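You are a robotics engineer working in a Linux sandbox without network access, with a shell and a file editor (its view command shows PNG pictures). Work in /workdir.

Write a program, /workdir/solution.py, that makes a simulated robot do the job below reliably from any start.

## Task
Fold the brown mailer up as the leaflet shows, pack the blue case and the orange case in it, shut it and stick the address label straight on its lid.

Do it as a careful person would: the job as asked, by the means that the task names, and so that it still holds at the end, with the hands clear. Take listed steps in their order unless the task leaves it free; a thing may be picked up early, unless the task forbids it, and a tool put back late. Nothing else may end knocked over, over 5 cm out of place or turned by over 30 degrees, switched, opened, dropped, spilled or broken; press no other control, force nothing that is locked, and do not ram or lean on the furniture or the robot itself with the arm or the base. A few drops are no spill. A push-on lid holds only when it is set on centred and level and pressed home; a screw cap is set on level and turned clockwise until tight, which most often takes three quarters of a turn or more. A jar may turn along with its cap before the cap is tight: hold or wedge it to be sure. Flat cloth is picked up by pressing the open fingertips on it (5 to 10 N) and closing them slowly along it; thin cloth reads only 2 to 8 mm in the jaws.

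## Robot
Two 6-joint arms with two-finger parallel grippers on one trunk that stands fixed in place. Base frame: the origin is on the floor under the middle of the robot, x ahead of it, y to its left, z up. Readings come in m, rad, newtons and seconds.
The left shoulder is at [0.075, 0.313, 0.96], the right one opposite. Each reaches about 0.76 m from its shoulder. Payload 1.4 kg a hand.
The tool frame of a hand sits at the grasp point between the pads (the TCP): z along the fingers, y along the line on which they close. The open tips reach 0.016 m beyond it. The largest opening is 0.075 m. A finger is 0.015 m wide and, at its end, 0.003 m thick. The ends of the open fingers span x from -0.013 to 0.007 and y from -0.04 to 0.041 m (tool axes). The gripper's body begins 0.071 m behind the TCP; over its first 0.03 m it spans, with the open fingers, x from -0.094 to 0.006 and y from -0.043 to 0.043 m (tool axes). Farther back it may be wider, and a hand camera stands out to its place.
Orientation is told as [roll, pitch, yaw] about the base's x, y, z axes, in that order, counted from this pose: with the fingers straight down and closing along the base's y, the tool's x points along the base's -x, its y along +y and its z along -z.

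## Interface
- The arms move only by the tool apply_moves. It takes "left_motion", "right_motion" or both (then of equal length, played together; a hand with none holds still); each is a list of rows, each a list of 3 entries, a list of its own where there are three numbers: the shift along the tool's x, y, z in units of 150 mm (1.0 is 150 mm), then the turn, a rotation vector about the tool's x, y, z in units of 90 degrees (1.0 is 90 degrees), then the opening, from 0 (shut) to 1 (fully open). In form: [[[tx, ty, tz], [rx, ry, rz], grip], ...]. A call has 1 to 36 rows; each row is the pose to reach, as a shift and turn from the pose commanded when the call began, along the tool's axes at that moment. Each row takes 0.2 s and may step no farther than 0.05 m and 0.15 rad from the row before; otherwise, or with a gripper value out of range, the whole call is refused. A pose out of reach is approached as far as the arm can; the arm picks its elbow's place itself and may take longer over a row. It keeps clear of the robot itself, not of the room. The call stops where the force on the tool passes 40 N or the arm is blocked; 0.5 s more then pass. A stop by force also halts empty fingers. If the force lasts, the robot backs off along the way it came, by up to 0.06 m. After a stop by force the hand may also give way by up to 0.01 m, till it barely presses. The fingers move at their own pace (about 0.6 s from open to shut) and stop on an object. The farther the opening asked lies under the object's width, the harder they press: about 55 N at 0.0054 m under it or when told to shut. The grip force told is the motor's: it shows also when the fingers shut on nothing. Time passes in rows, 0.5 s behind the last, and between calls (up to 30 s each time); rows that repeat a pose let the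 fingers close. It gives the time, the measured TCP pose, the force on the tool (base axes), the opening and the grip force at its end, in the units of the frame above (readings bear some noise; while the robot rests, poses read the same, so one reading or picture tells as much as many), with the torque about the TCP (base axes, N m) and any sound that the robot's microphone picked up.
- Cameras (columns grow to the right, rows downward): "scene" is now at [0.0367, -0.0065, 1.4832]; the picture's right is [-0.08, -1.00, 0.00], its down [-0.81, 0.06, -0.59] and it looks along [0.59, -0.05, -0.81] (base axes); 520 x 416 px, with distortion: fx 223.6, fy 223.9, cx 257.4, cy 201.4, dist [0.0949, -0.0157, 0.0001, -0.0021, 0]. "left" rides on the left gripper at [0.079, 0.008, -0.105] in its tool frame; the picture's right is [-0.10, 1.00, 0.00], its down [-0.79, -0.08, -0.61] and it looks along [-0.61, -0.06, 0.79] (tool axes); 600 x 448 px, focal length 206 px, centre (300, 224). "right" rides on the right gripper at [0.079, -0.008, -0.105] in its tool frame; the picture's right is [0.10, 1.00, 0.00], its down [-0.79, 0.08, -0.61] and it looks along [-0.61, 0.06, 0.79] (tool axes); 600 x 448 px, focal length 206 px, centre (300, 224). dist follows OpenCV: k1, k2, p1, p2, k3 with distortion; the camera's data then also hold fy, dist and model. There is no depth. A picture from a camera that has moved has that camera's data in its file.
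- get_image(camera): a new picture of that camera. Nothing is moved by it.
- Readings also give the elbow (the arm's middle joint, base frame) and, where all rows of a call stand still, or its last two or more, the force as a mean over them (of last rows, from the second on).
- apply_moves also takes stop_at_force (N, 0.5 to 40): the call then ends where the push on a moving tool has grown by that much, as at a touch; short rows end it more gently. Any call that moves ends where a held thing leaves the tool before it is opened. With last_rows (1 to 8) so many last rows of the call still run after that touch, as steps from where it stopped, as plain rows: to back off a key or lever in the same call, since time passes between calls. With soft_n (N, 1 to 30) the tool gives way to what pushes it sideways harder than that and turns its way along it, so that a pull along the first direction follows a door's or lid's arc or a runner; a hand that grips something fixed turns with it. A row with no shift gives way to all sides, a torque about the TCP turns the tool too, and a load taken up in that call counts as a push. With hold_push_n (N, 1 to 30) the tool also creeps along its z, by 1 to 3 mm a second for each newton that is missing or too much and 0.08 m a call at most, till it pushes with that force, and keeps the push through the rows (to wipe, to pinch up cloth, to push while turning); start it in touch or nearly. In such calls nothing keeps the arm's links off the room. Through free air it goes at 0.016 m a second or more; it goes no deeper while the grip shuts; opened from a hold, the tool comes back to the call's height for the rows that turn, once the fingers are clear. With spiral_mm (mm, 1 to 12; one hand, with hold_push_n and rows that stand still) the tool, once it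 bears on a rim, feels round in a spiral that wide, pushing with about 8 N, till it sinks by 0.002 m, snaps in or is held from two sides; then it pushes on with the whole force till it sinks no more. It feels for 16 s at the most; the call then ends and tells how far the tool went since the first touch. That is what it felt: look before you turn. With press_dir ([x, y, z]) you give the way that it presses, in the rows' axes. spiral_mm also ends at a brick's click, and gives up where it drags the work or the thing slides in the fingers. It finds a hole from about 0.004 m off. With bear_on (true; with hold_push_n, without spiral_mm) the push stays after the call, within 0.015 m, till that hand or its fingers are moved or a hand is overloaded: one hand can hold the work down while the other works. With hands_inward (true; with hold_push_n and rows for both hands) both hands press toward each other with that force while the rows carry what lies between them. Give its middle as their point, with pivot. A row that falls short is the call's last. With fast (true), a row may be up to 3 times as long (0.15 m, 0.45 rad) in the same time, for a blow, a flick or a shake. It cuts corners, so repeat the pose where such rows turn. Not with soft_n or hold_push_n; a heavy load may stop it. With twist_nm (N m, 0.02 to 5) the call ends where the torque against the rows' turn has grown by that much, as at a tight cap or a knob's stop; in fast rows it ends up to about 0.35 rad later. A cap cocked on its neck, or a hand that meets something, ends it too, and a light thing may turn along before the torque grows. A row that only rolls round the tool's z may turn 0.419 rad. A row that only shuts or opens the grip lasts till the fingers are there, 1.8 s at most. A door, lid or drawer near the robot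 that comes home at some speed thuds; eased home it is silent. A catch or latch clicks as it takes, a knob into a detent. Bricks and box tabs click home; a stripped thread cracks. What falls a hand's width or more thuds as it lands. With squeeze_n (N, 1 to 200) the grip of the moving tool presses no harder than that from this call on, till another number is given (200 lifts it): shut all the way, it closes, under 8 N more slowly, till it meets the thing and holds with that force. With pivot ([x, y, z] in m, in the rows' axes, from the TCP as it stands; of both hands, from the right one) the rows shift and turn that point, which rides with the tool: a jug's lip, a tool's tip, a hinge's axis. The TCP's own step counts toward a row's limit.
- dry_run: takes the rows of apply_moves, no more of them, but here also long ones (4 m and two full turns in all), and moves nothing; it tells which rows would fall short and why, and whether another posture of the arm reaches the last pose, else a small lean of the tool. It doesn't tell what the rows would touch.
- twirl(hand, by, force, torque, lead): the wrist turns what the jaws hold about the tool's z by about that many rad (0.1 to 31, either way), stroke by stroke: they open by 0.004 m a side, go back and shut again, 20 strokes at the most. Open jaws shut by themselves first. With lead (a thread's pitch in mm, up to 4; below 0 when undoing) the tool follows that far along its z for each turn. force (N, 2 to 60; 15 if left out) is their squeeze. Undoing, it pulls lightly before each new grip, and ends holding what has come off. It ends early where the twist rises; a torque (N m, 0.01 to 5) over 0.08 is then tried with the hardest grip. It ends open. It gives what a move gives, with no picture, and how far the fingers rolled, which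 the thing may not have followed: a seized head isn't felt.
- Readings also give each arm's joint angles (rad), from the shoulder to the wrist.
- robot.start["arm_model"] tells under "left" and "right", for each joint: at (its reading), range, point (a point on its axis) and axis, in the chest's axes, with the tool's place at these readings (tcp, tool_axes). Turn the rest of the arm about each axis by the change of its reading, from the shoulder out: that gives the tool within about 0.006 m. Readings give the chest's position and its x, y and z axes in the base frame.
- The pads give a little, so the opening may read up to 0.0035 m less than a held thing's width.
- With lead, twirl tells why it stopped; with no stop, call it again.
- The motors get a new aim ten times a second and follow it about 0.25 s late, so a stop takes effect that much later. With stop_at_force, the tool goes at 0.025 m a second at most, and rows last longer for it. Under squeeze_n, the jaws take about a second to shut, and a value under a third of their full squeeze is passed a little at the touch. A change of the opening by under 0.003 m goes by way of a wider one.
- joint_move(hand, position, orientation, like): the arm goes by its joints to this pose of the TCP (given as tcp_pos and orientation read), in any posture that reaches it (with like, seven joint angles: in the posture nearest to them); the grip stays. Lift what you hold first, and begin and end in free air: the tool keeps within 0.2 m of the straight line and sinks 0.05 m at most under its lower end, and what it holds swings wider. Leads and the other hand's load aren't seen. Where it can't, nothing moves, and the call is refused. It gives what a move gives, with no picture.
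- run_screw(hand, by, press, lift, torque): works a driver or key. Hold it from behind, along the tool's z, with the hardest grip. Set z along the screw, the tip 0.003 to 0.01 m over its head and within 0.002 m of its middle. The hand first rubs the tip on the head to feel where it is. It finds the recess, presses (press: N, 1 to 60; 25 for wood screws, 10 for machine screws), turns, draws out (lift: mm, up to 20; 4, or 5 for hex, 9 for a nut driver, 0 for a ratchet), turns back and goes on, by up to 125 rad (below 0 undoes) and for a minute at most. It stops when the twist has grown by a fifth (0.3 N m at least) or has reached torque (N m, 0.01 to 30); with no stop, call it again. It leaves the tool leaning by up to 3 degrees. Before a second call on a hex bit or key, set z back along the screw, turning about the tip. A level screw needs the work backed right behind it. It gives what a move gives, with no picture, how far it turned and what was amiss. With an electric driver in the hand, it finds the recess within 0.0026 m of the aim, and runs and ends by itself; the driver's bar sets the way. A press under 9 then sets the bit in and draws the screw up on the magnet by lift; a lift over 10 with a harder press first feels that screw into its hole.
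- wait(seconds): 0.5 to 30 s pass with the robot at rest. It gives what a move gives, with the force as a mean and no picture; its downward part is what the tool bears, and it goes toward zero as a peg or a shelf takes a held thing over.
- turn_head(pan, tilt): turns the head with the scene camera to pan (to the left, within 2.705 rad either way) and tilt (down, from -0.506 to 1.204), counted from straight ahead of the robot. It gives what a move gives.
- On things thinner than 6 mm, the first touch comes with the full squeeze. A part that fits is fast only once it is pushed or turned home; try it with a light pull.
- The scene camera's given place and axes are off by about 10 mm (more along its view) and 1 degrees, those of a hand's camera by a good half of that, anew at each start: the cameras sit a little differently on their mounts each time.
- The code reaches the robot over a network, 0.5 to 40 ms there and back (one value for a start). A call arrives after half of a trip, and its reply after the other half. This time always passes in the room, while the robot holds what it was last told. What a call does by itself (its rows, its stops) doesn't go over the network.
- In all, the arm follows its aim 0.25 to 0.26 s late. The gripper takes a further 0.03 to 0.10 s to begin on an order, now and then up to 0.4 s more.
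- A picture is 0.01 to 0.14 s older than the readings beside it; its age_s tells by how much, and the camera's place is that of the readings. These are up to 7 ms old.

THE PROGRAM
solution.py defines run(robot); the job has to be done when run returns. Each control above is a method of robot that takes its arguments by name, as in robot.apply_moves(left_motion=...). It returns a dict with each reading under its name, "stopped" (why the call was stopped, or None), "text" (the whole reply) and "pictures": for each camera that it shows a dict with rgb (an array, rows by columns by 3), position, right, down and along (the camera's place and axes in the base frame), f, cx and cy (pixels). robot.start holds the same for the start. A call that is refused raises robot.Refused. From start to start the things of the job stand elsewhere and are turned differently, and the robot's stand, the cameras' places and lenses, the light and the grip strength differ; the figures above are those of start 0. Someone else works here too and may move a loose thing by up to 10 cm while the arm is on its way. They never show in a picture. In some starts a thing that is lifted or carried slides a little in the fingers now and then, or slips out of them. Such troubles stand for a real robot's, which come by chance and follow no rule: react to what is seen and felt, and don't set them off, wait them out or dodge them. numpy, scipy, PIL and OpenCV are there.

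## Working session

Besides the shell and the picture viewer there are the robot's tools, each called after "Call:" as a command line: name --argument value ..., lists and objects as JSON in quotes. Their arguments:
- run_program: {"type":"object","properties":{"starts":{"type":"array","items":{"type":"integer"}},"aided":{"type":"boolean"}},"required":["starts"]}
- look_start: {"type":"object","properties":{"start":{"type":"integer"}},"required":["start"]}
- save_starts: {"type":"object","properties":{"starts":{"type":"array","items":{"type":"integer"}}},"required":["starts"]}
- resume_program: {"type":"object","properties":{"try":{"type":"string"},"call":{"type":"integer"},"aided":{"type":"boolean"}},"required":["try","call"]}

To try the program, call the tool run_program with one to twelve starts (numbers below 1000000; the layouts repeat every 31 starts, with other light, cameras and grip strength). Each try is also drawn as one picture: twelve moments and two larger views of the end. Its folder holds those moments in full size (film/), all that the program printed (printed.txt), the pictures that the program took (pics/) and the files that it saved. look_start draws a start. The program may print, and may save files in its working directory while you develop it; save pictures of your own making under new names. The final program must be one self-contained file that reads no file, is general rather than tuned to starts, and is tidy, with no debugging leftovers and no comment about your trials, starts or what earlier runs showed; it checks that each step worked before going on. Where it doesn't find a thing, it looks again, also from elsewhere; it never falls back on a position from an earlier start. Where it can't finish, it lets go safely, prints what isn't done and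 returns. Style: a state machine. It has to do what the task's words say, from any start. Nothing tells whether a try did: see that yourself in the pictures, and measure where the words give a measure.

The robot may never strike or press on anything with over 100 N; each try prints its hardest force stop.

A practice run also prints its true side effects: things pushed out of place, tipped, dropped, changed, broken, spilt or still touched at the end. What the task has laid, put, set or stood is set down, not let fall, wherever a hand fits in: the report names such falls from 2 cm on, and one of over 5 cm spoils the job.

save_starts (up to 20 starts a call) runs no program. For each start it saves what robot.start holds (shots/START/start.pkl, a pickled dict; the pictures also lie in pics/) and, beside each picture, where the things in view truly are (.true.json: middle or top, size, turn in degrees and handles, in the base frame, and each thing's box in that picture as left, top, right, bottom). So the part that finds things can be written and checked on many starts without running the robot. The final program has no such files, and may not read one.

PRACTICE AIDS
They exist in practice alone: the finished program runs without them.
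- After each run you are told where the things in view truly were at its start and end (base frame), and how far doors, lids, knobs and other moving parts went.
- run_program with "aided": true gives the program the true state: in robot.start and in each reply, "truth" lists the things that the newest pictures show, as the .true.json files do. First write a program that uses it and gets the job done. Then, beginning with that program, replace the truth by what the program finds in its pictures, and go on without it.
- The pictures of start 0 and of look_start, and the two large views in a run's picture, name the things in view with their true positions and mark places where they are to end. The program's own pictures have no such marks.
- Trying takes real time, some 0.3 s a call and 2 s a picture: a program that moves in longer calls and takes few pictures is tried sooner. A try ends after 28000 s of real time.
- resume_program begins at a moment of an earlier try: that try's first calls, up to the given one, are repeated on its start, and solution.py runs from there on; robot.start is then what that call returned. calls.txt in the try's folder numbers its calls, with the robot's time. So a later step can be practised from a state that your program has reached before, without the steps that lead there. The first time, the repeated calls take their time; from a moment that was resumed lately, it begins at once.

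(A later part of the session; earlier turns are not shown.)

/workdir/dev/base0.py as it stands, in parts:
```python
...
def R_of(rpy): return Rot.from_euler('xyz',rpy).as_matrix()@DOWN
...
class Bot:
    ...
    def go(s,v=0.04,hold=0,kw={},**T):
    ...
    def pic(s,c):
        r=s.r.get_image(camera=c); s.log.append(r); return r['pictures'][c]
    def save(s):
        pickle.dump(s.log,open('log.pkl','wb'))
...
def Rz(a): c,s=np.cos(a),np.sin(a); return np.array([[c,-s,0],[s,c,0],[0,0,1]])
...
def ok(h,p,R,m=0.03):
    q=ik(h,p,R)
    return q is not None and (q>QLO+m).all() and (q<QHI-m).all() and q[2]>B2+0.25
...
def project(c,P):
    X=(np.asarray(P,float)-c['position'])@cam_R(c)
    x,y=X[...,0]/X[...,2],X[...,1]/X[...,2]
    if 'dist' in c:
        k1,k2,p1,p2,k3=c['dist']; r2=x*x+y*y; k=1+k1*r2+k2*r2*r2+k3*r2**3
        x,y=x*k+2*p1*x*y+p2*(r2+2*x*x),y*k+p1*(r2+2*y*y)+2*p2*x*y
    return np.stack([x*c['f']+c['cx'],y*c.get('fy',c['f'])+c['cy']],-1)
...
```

View /workdir/my/a.png

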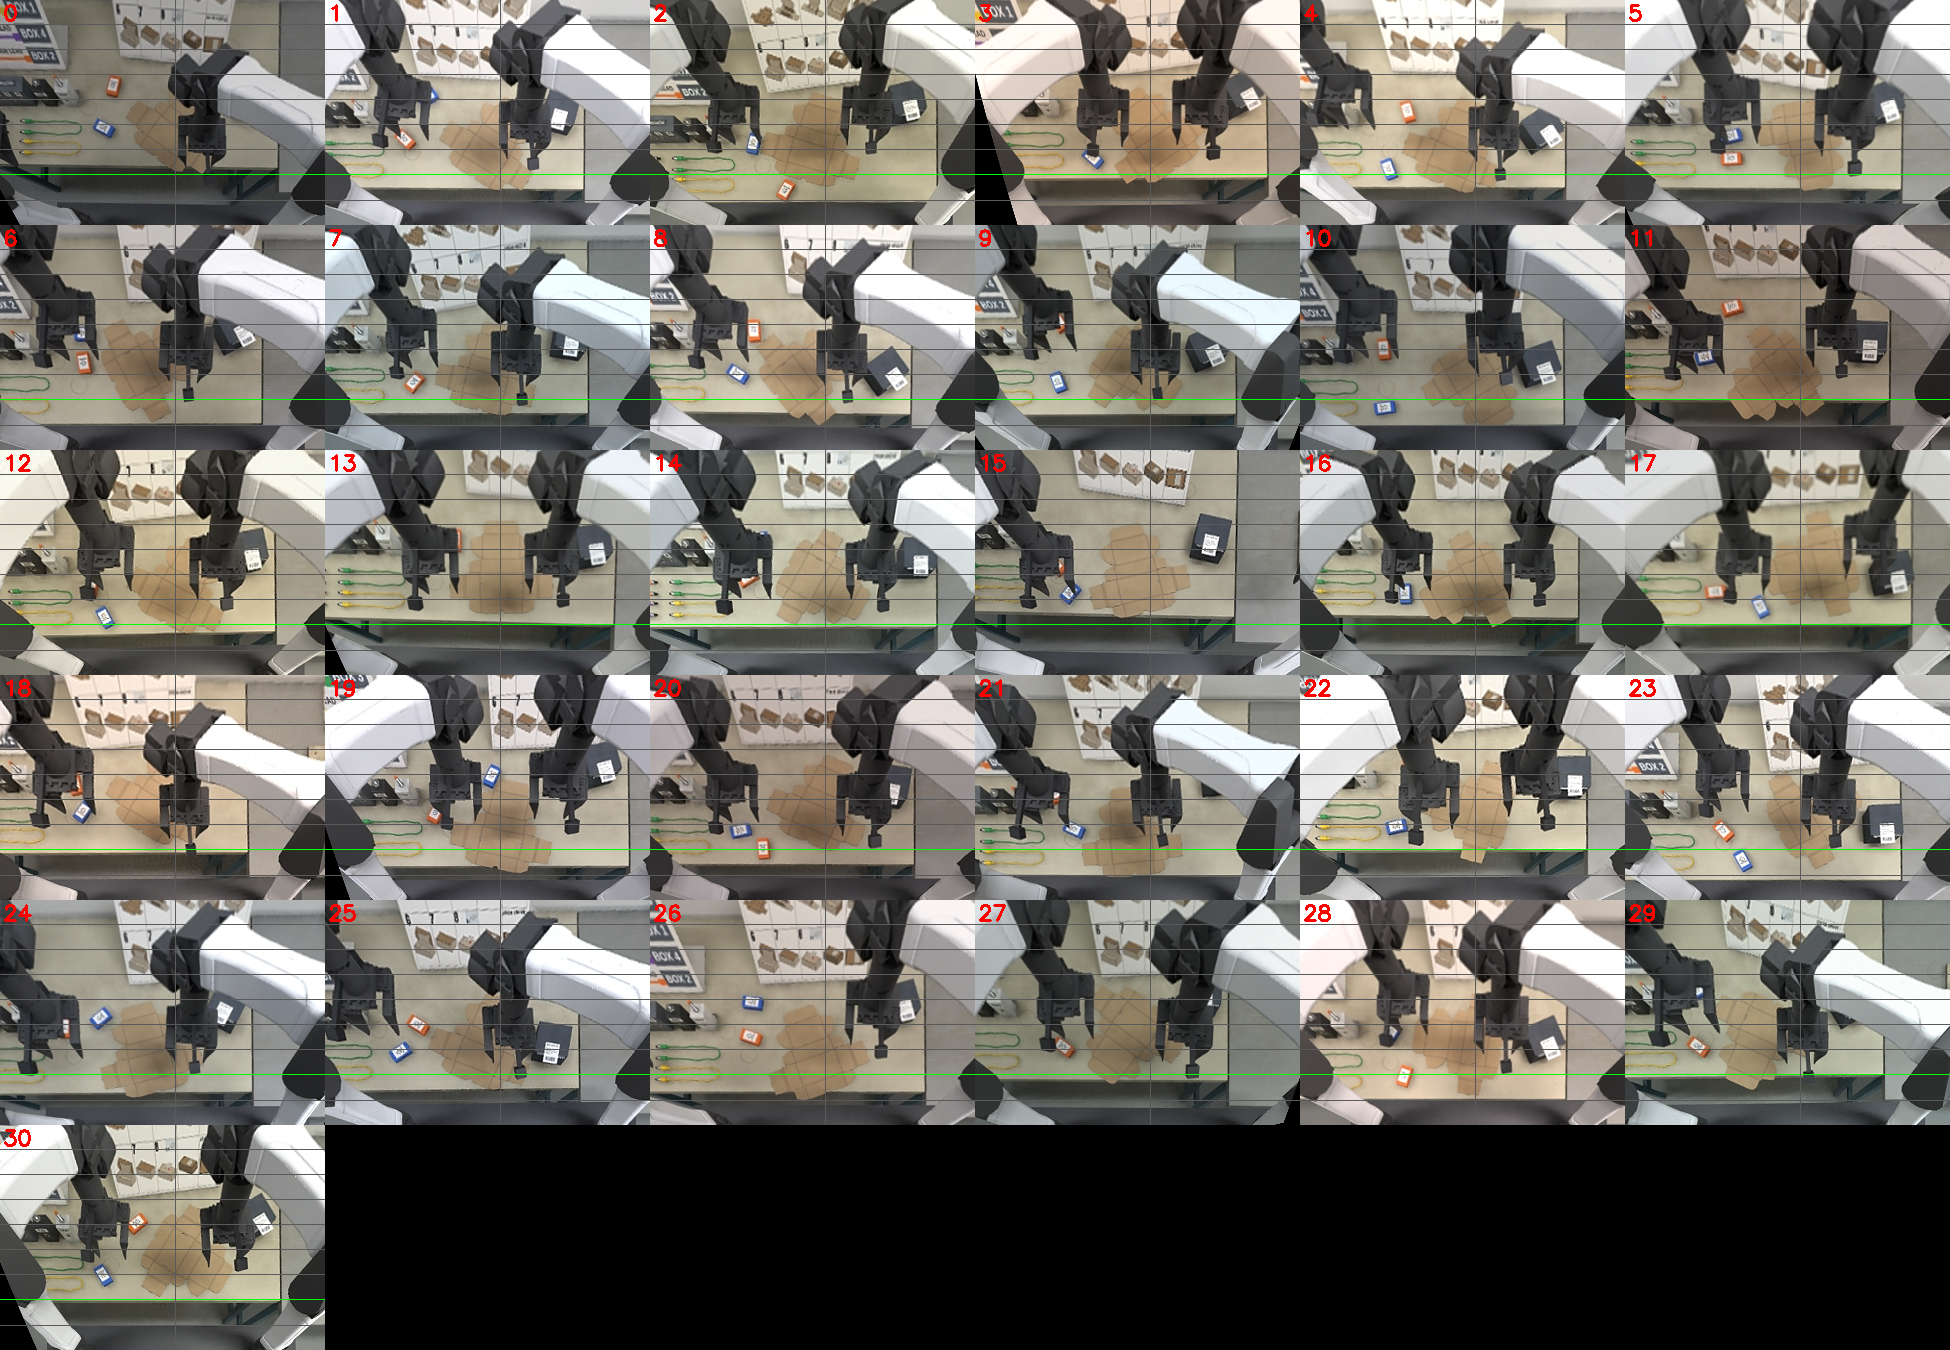

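```bash
cd /workdir; cat dev/base0.py > solution.py; cat >> solution.py <<'EOF'
def run(robot):
    b=Bot(robot)
    b.go(left=([0.3,0.42,1.0],R_of([0,0,0]),1),right=([0.3,-0.42,1.0],R_of([0,0,0]),1))
    b.pic('scene')
    b.go(left=([0.55,0.2,1.02],R_of([0,-0.9,0.0]),1))
    for p in ([0.67,0.16,1.0],[0.645,0.06,1.0],[0.6,-0.02,1.0],[0.62,-0.02,0.93],[0.62,0.06,0.92],[0.62,0.16,0.92]):
        R=R_of([0,-1.0,0.0]); print(ok('left',p,R))
        if ok('left',p,R):
            b.go(left=(p,R,1)); b.pic('left')
    b.go(left=([0.5,0.2,1.0],R_of([0,-0.7,0.0]),1))
    for p in ([0.37,0.2,0.84],[0.37,0.06,0.84],[0.37,-0.04,0.84],[0.48,0.06,0.84],[0.3,0.06,0.84],[0.45,0.06,0.95]):
        R=R_of([0,0 if p[0]<0.4 else -0.2,0.0]); print(ok('left',p,R))
        if ok('left',p,R):
            b.go(left=(p,R,1)); b.pic('left')
    b.go(left=([0.3,0.42,1.0],R_of([0,0,0]),1))
    for p,r in (([0.5,-0.28,0.9],[0,0,0]),([0.46,-0.28,0.86],[0,-0.6,0]),([0.43,-0.28,0.85],[0,-1.1,0]),([0.46,-0.22,0.87],[0,-0.9,-1.0])):
        R=R_of(r); print(ok('right',p,R))
        if ok('right',p,R):
            b.go(right=(p,R,1)); b.pic('right')
    b.go(right=([0.46,-0.28,0.9],R_of([0,-0.6,0]),0),hold=4); b.pic('right')
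    b.save()
EOF
```

```text
(no output)
```

Call:
run_program --starts '[21]' --aided true

```text
start 21: the program ran to its end; ended at 34 s after 39 calls; force stops 0; side effects: none; picture: runs/005_start21/film.png
truly, at the start (base frame, m): brown mailer middle [0.296, 0.063, 0.741], turned -84.0 degrees; blue case middle [0.373, 0.293, 0.748], turned -24.0 degrees; brown mailer inside top [0.3, 0.063, 0.743], turned -84.0 degrees; orange case middle [0.518, 0.368, 0.748], turned -72.0 degrees; address label middle [0.515, -0.276, 0.815], turned -85.0 degrees; brown mailer right outer wall middle [0.308, -0.047, 0.741], turned to -0.0 degrees (shut 90.0, open 0.0); brown mailer right front ear middle [0.232, -0.046, 0.741], turned to -0.0 degrees (shut 90.0, open 0.0); brown mailer left inner wall middle [0.279, 0.234, 0.741], turned to -0.0 degrees (shut 90.0, open 0.0); brown mailer right wall top middle [0.311, -0.078, 0.741], turned to -0.0 degrees (shut 90.0, open 0.0); brown mailer left wall top middle [0.282, 0.204, 0.741], turned to -0.0 degrees (shut 90.0, open 0.0); brown mailer right inner wall middle [0.314, -0.108, 0.741], turned to -0.0 degrees (shut 90.0, open 0.0); brown mailer left outer wall middle [0.285, 0.173, 0.741], turned to -0.0 degrees (shut 90.0, open 0.0); brown mailer front wall middle [0.22, 0.055, 0.741], turned to 0.0 degrees (shut 90.0, open 0.0); brown mailer right back ear middle [0.382, -0.03, 0.741], turned to 0.0 degrees (shut 90.0, open 0.0); brown mailer left back ear middle [0.361, 0.172, 0.741], turned to 0.0 degrees (shut 90.0, open 0.0); brown mailer back wall middle [0.373, 0.071, 0.741], turned to -0.0 degrees (shut 90.0, open 0.0)
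truly, at the end (base frame, m): brown mailer middle [0.296, 0.063, 0.741], turned -84.0 degrees; blue case middle [0.373, 0.293, 0.748], turned -24.0 degrees; brown mailer inside top [0.3, 0.063, 0.743], turned -84.0 degrees; orange case middle [0.518, 0.368, 0.748], turned -72.0 degrees; address label middle [0.515, -0.276, 0.815], turned -85.0 degrees; label feeder middle [0.563, -0.271, 0.777], turned -85.0 degrees; brown mailer right inner wall middle [0.314, -0.108, 0.741], turned to -0.0 degrees (shut 90.0, open 0.0); yellow lead middle [0.263, 0.512, 0.743]; green lead middle [0.347, 0.512, 0.743]; brown mailer right wall top middle [0.311, -0.078, 0.741], turned to -0.0 degrees (shut 90.0, open 0.0); brown mailer right back ear middle [0.382, -0.03, 0.741], turned to 0.0 degrees (shut 90.0, open 0.0); brown mailer right lid wing middle [0.458, -0.012, 0.741], turned to 0.0 degrees (shut 90.0, open 0.0); brown mailer right outer wall middle [0.308, -0.047, 0.741], turned to -0.0 degrees (shut 90.0, open 0.0); brown mailer left inner wall middle [0.279, 0.234, 0.741], turned to -0.0 degrees (shut 90.0, open 0.0); yellow plug middle [0.286, 0.638, 0.747], turned 1.0 degrees; green plug middle [0.324, 0.638, 0.747], turned 178.0 degrees
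truly, parts that move: brown mailer right outer wall turns from 90 (shut) to 0 (open) degrees: -0 at the start, -0 to -0 on the way, -0 at the end; brown mailer right front ear turns from 90 (shut) to 0 (open) degrees: -0 at the start, -0 to -0 on the way, -0 at the end; brown mailer left inner wall turns from 90 (shut) to 0 (open) degrees: -0 at the start, -0 to -0 on the way, -0 at the end; brown mailer right wall top turns from 90 (shut) to 0 (open) degrees: -0 at the start, -0 to -0 on the way, -0 at the end; brown mailer left wall top turns from 90 (shut) to 0 (open) degrees: -0 at the start, -0 to -0 on the way, -0 at the end; brown mailer right inner wall turns from 90 (shut) to 0 (open) degrees: -0 at the start, -0 to -0 on the way, -0 at the end; brown mailer left outer wall turns from 90 (shut) to 0 (open) degrees: -0 at the start, -0 to -0 on the way, -0 at the end; brown mailer front wall turns from 90 (shut) to 0 (open) degrees: 0 at the start, 0 to 0 on the way, 0 at the end
d [0.3  0.42 1.  ] err [-0.0005 -0.0008 -0.0006] rot [ 0.002 -0.001  0.002] F [-0.7, -0.3, -1.4] None
right cmd [ 0.3  -0.42  1.  ] err [ 0.0015 -0.0006 -0.0014] rot [-0.011  0.     0.   ] F [-1.0, 1.1, -0.4] None
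left cmd [0.55 0.2  1.02] err [-0.0036  0.      0.001 ] rot [ 0.0013  0.005  -0.0054] F [-1.1, 1.5, -0.4] None
True
left cmd [0.67 0.16 1.  ] err [-0.0015 -0.0001  0.0017] rot [-0.0065 -0.002  -0.0001] F [-0.9, 0.8, -0.3] None
True
left cmd [0.645 0.06  1.   ] err [-0.0005  0.0024 -0.0001] rot [-0.0016 -0.007  -0.0025] F [-1.9, 0.2, -0.6] None
True
left cmd [ 0.6  -0.02  1.  ] err [-0.0018  0.0007  0.0004] rot [-0.0022 -0.004  -0.0034] F [-3.1, 2.4, -0.9] None
True
left cmd [ 0.62 -0.02  0.93] err [-0.0012 -0.0011  0.0039] rot [-0.0027 -0.005   0.0008] F [0.2, 0.3, 1.0] None
True
left cmd [0.62 0.06 0.92] err [ 0.0001 -0.0014 -0.0015] rot [ 0.0022 -0.      0.0014] F [1.7, -1.0, 1.2] None
True
left cmd [0.62 0.16 0.92] err [-0.0008 -0.0016 -0.0025] rot [0.0016 0.003  0.0025] F [1.6, -0.7, -2.0] None
left cmd [0.5 0.2 1. ] err [-0.0007  0.0001 -0.0035] rot [ 0.0069  0.004  -0.0022] F [-2.1, 1.1, -1.3] None
True
left cmd [0.37 0.2  0.84] err [ 0.0036 -0.0011  0.0039] rot [ 0.001 -0.016 -0.002] F [0.2, 0.2, 1.5] None
True
left cmd [0.37 0.06 0.84] err [0.     0.0002 0.0004] rot [ 0.002 -0.006 -0.001] F [-1.1, 0.8, -1.6] None
True
left cmd [ 0.37 -0.04  0.84] err [0.0015 0.0007 0.0021] rot [-0.002 -0.005 -0.002] F [-1.3, 2.2, -0.2] None
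True
left cmd [0.48 0.06 0.84] err [-0.0034  0.0009 -0.0035] rot [-0.002   0.01   -0.0024] F [-1.9, 1.0, 0.2] None
True
left cmd [0.3  0.06 0.84] err [ 0.0033  0.0019 -0.0015] rot [ 0.009 -0.003 -0.003] F [1.5, -1.2, -0.3] None
True
left cmd [0.45 0.06 0.95] err [ 0.0003 -0.0019  0.0038] rot [-0.0118 -0.004  -0.0004] F [-3.8, 1.9, -1.5] None
left cmd [0.3  0.42 1.  ] err [ 0.0003 -0.0038 -0.0036] rot [-0.     0.005  0.003] F [0.4, -0.5, -0.7] None
True
right cmd [ 0.5  -0.28  0.9 ] err [ 0.0011 -0.0011 -0.0024] rot [-0.003 -0.002 -0.   ] F [-2.7, 0.2, -1.0] None
True
right cmd [ 0.46 -0.28  0.86] err [ 0.0017  0.     -0.0001] rot [0.0016 0.007  0.0051] F [1.0, -0.9, -0.1] None
True
right cmd [ 0.43 -0.28  0.85] err [0.0019 0.0006 0.0013] rot [ 0.0072 -0.007   0.0023] F [0.2, -1.0, 0.6] None
True
right cmd [ 0.46 -0.22  0.87] err [-0.0011 -0.0008  0.0001] rot [0.0091 0.0006 0.0035] F [-1.8, -2.3, 0.4] None
right cmd [ 0.46 -0.28  0.9 ] err [-0.0005  0.001  -0.0018] rot [-0.0033 -0.004  -0.0053] F [-0.7, 1.0, -0.5] None
```

```bash
cd /workdir; python3 -c "
import sys; sys.path.insert(0,'dev')
from base0 import *
L=pickle.load(open('runs/005_start21/log.pkl','rb'))
P=[(k,c) for r in L for k,c in r['pictures'].items()]
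ims=[cv2.rotate(c['rgb'][...,::-1],cv2.ROTATE_180) for k,c in P[1:]]
print(len(ims))
cv2.imwrite('my/a.png',np.vstack([np.hstack(ims[:3]),np.hstack(ims[3:6])]))
ims+=[ims[0]*0]
cv2.imwrite('my/b.png',np.vstack([np.hstack(ims[6:9]),np.hstack(ims[9:12]),np.hstack(ims[12:15]),np.hstack(ims[15:18])]))
"
```

```text
17
```

View /workdir/my/a.png

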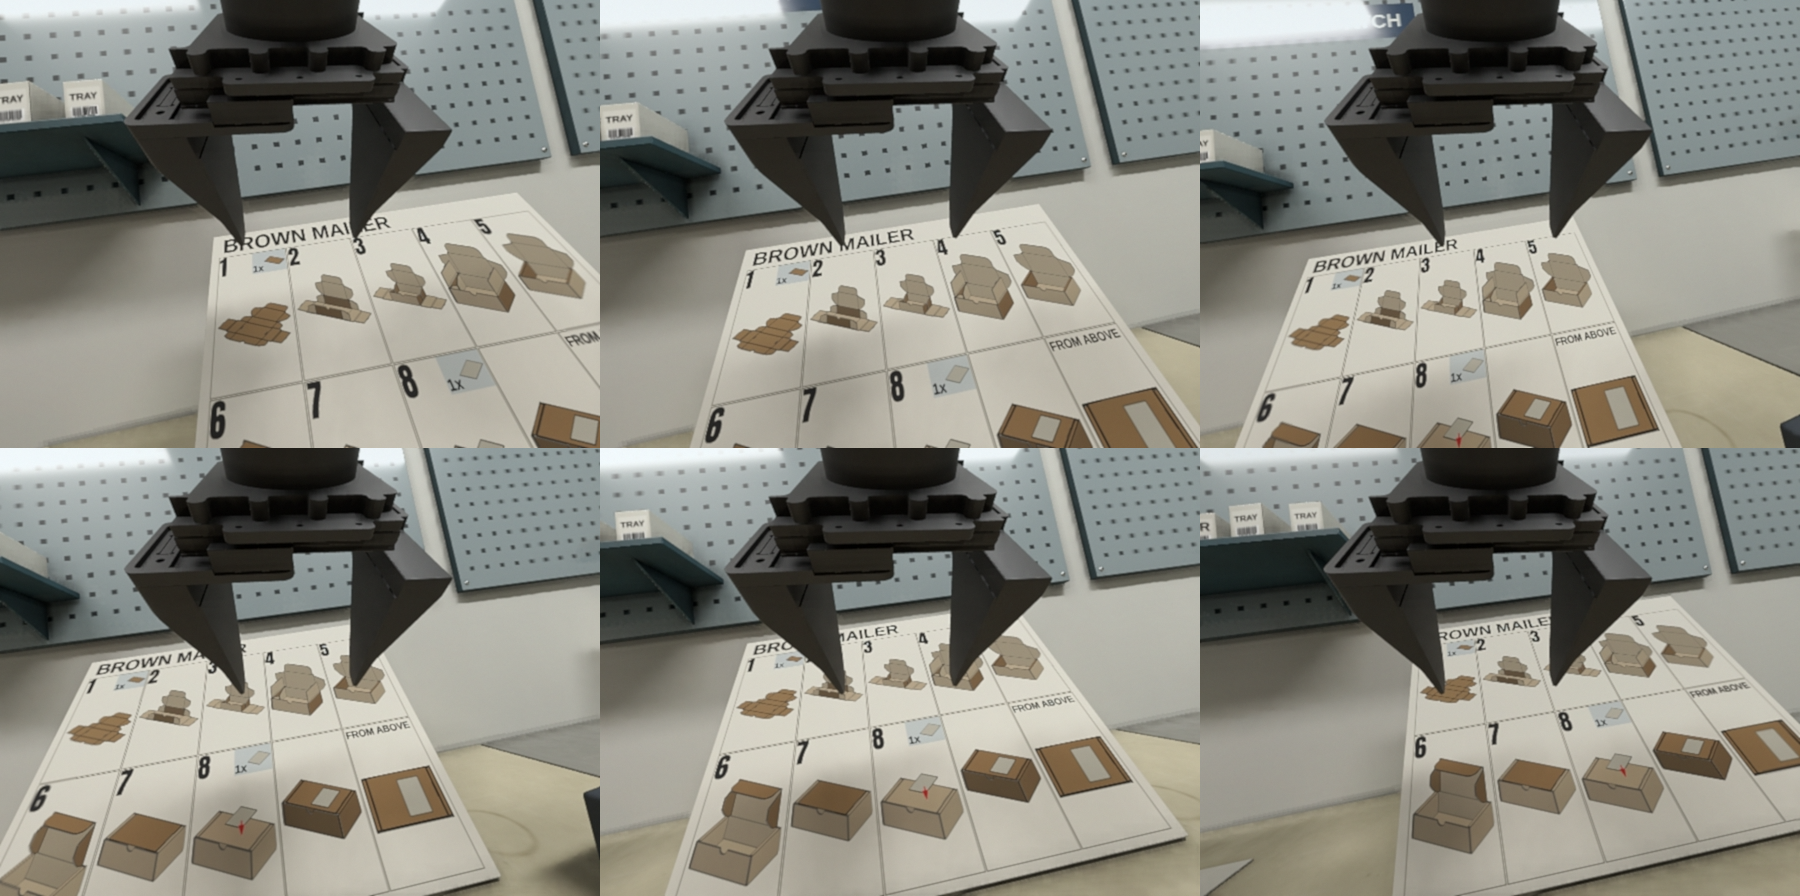

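View /workdir/my/b.png

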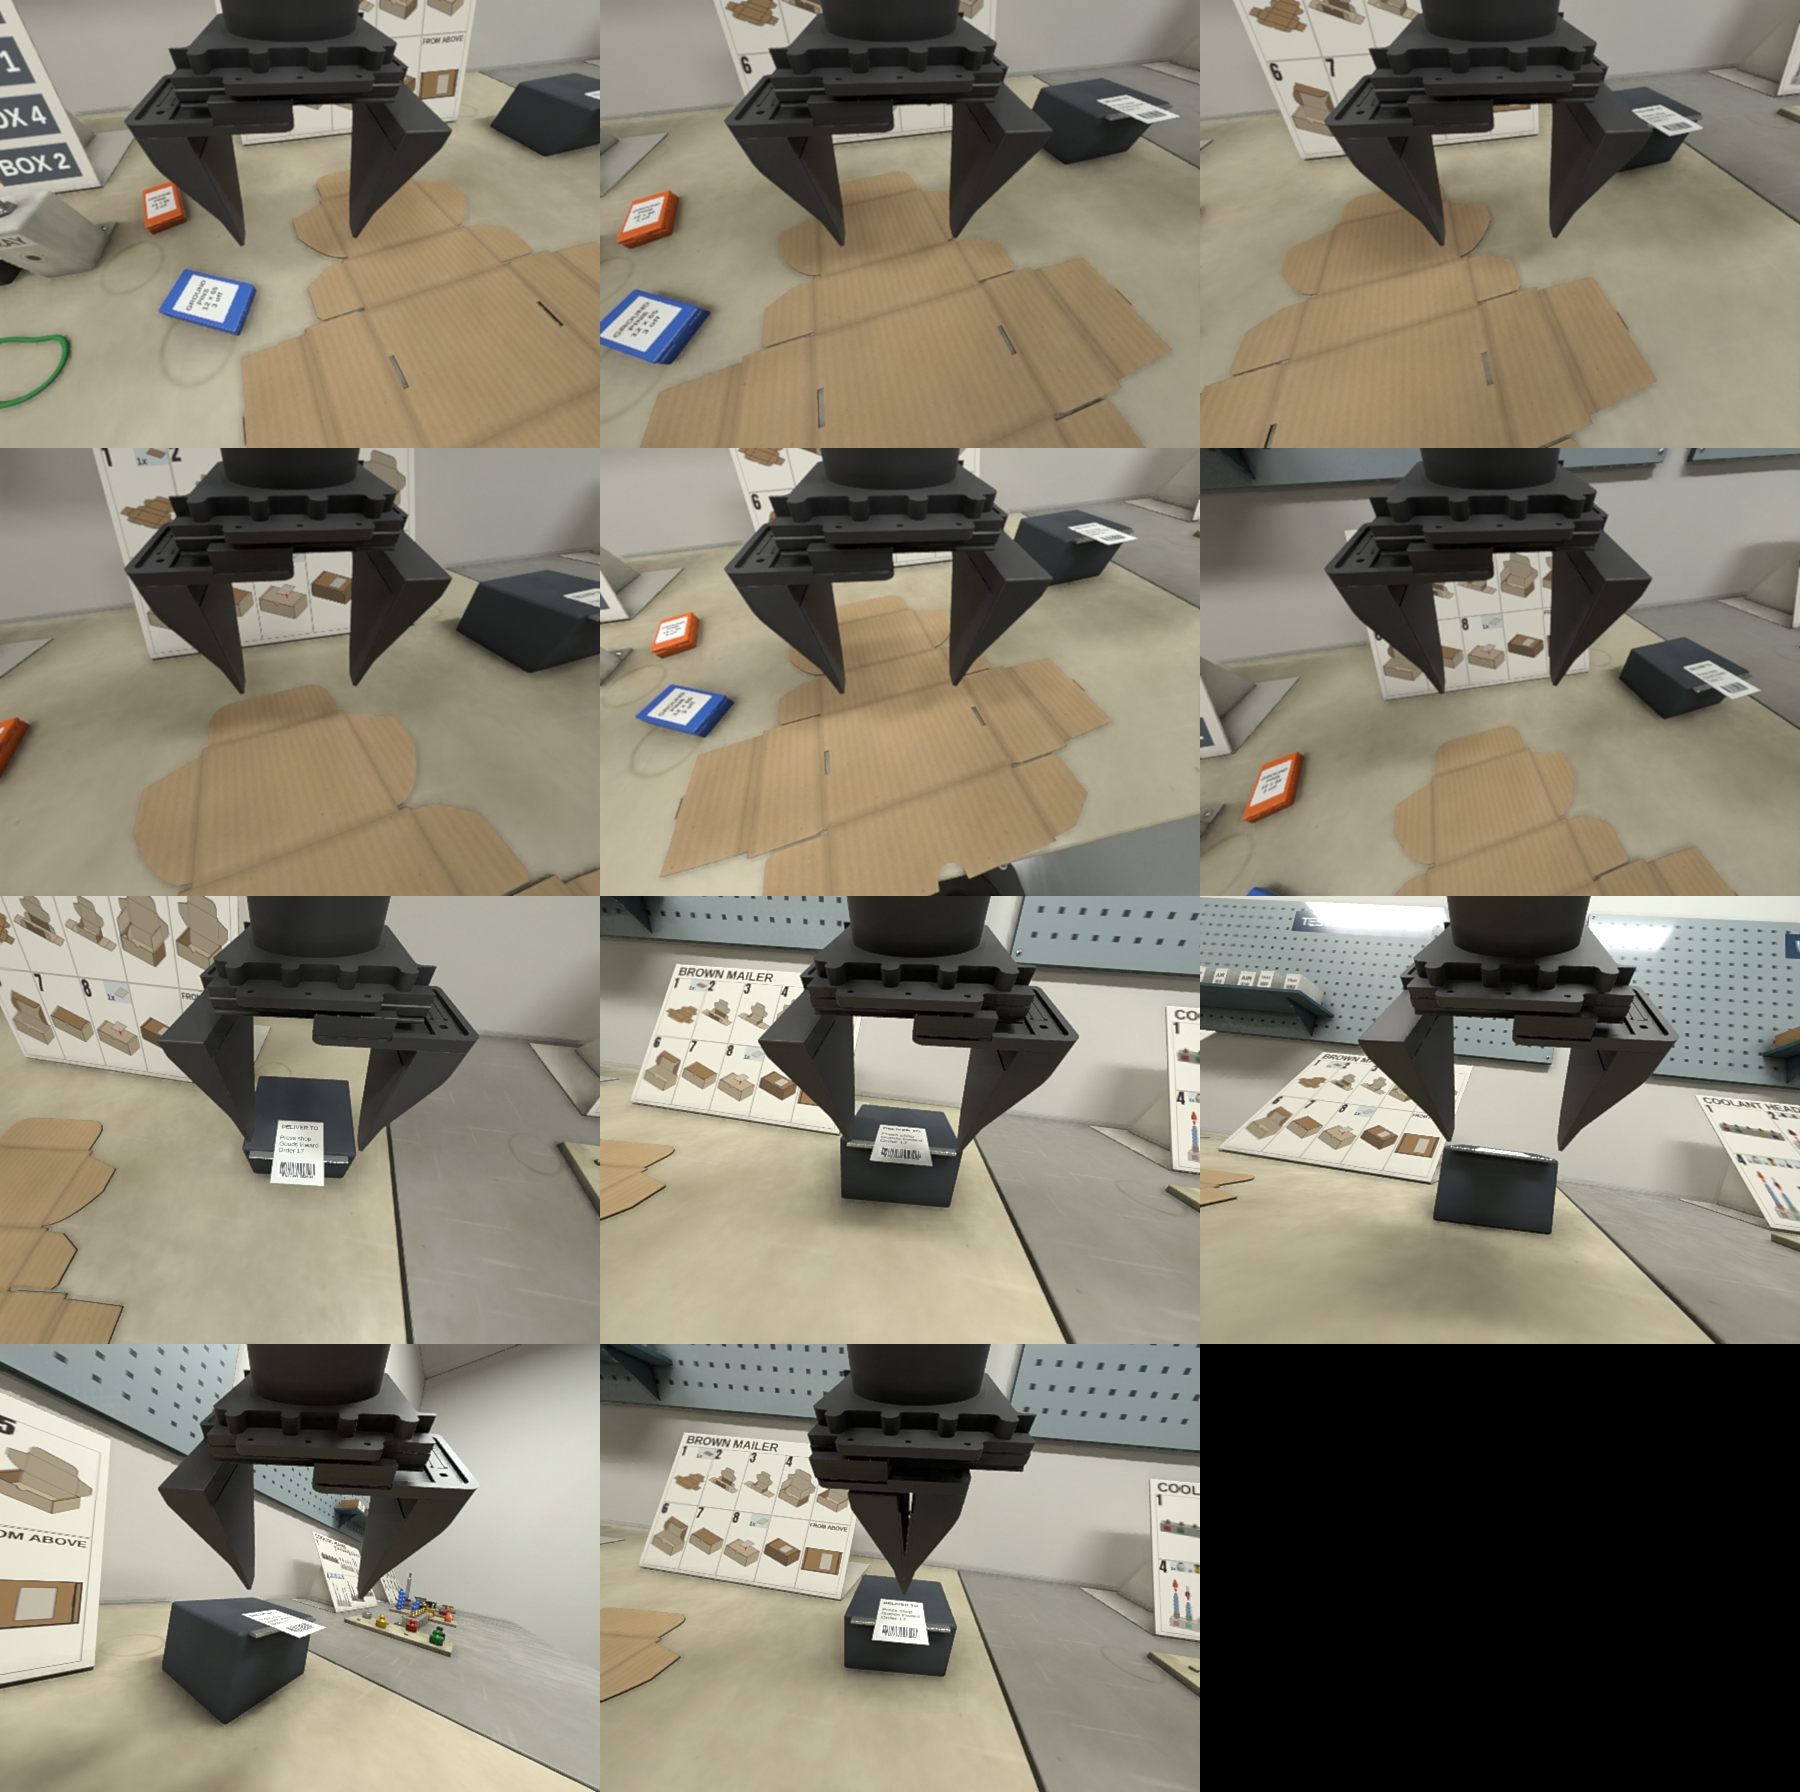

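```bash
cd /workdir; python3 -c "
import sys; sys.path.insert(0,'dev')
from base0 import *
L=pickle.load(open('runs/005_start21/log.pkl','rb'))
P=[(k,c) for r in L for k,c in r['pictures'].items()]
ims=[cv2.rotate(c['rgb'][...,::-1],cv2.ROTATE_180) for k,c in P[1:]]
a=cv2.resize(ims[0][225:365,210:590],None,fx=4,fy=4,interpolation=cv2.INTER_CUBIC)
b=cv2.resize(ims[3][270:448,20:470],(1520,600),interpolation=cv2.INTER_CUBIC)
cv2.imwrite('my/a.png',np.vstack([a,b]))
# blank in mailer frame
def morth(c,m,x0,x1,y0,y1,res):
    X,Y=np.meshgrid(np.arange(x0,x1,res),np.arange(y1,y0,-res))
    a=np.radians(m[2]); W=np.stack([m[0]+np.cos(a)*X-np.sin(a)*Y,m[1]+np.sin(a)*X+np.cos(a)*Y,np.full_like(X,0.743)],-1)
    uv=project(c,W).astype(np.float32); return cv2.remap(c['rgb'][...,::-1],uv[...,0],uv[...,1],cv2.INTER_CUBIC)
o=[morth(P[i][1],(0.296,0.063,-84),-0.22,0.22,-0.13,0.28,0.0005) for i in (11,0)]
cv2.imwrite('my/b.png',np.hstack(o))
"
```

```text
(no output)
```

View /workdir/my/a.png

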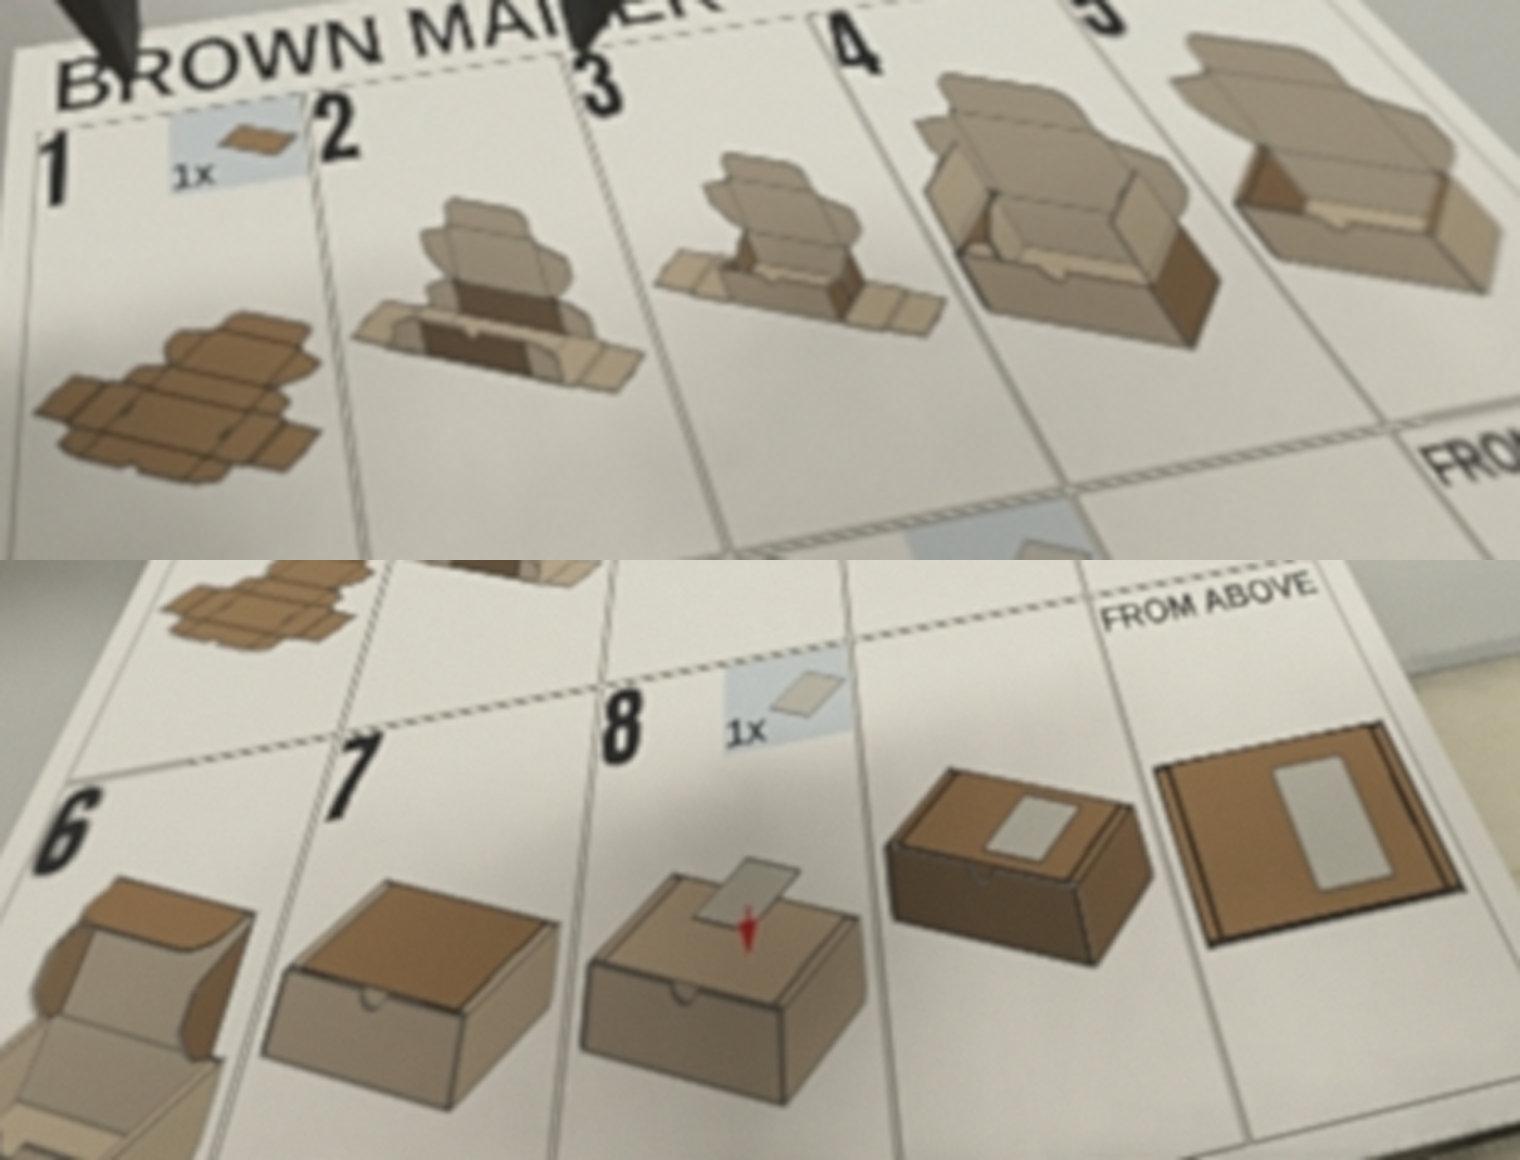

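View /workdir/my/b.png

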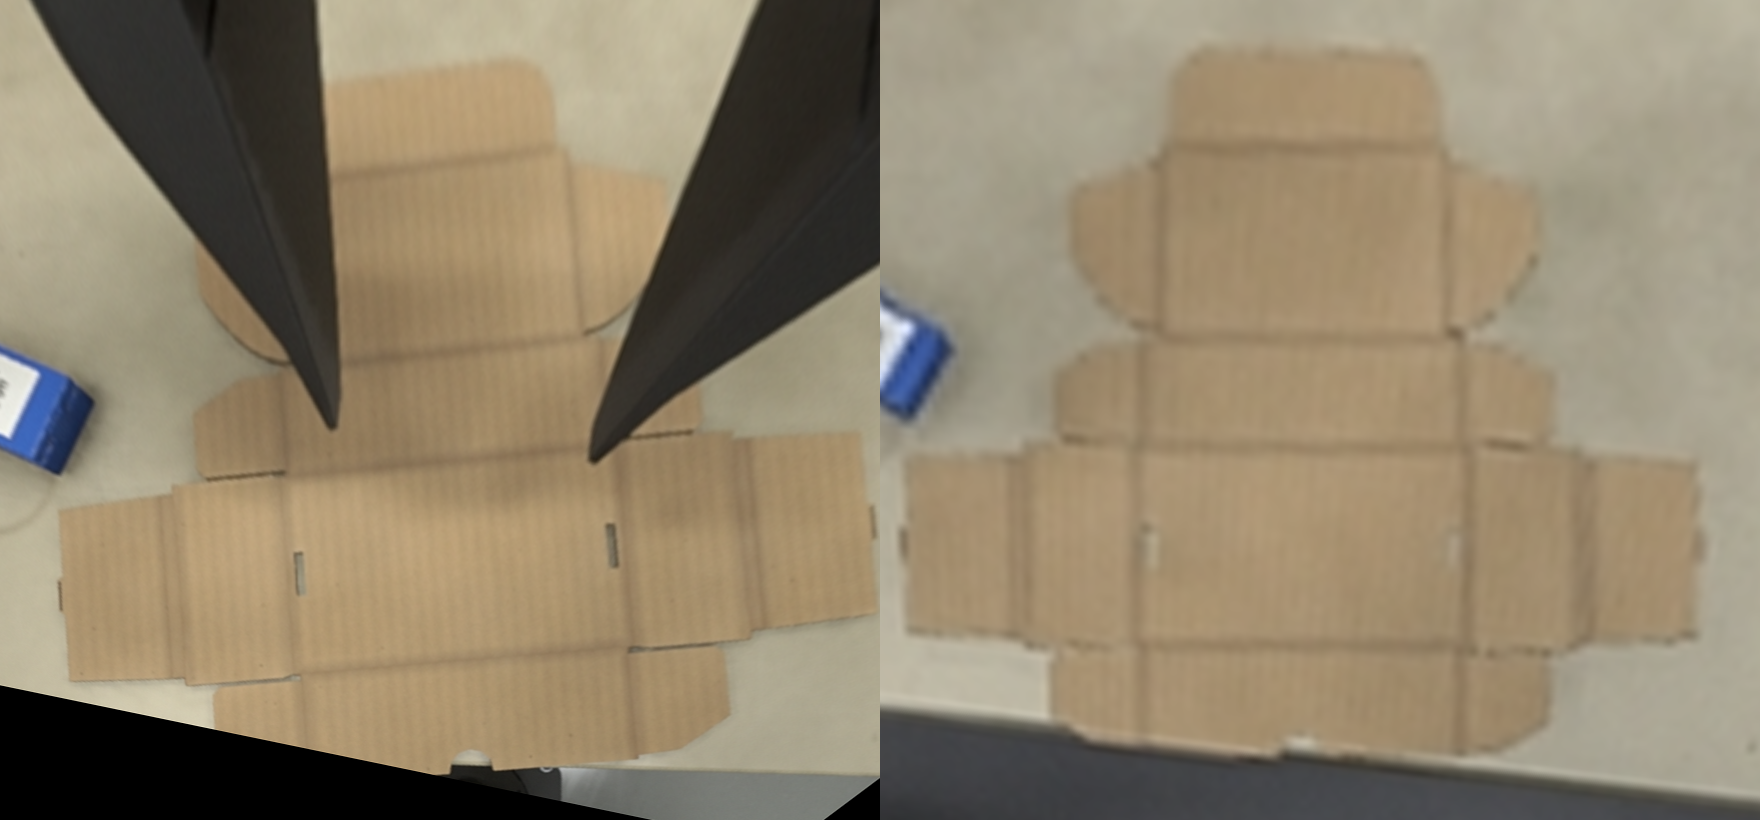

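```bash
cd /workdir; cat >> dev/base0.py <<'EOF'
def angles(r):
    o={}
    for t in r.get('truth',[]):
        if 'now' in t and 'mailer' in t['name']: o[''.join(w[0] for w in t['name'].split()[2:])]=t['now']
        if t['name']=='brown mailer': o['m']=(t['centre'],t['yaw'],t['tilt'])
    return o
EOF
cat dev/base0.py > solution.py; cat >> solution.py <<'EOF'
def run(robot):
    b=Bot(robot)
    b.go(left=([0.3,0.42,1.0],R_of([0,0,0]),1),right=([0.3,-0.42,1.0],R_of([0,0,0]),1))
    b.pic('scene')
    M=Rz(np.radians(-84)); c=np.array([0.296,0.063,0.74])
    W=lambda x,y,z: c+M@[x,y,z]
    RL=Rz(np.radians(6))@R_of([-0.3,0,0]); tipL=np.array([0,0,0.016])
    RR=Rz(np.radians(6))@R_of([0.8,0,0]); tipR=np.array([0,-0.039,0.016])
    b.go(left=(W(-0.03,0,0.05)-RL@tipL,RL,0),right=(W(0.215,0,0.05)-RR@tipR,RR,1))
    for z in (0.02,0.012,0.008,0.004,0,-0.004,-0.008,-0.012,-0.016,-0.02):
        r=b.go(left=(W(-0.03,0,z)-RL@tipL,RL,0),right=(W(0.215,0,max(z,-0.008))-RR@tipR,RR,1))
    b.pic('right');b.pic('scene')
    for x,z in ((0.205,-0.004),(0.195,-0.002),(0.188,0.0),(0.185,0.004),(0.182,0.01),(0.178,0.02),(0.17,0.03)):
        r=b.go(v=0.004,right=(W(x,0,z)-RR@tipR,RR,1)); print(angles(r))
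    b.pic('right');b.pic('scene'); print(angles(b.log[-1]))
    b.save()
EOF
```

```text
(no output)
```

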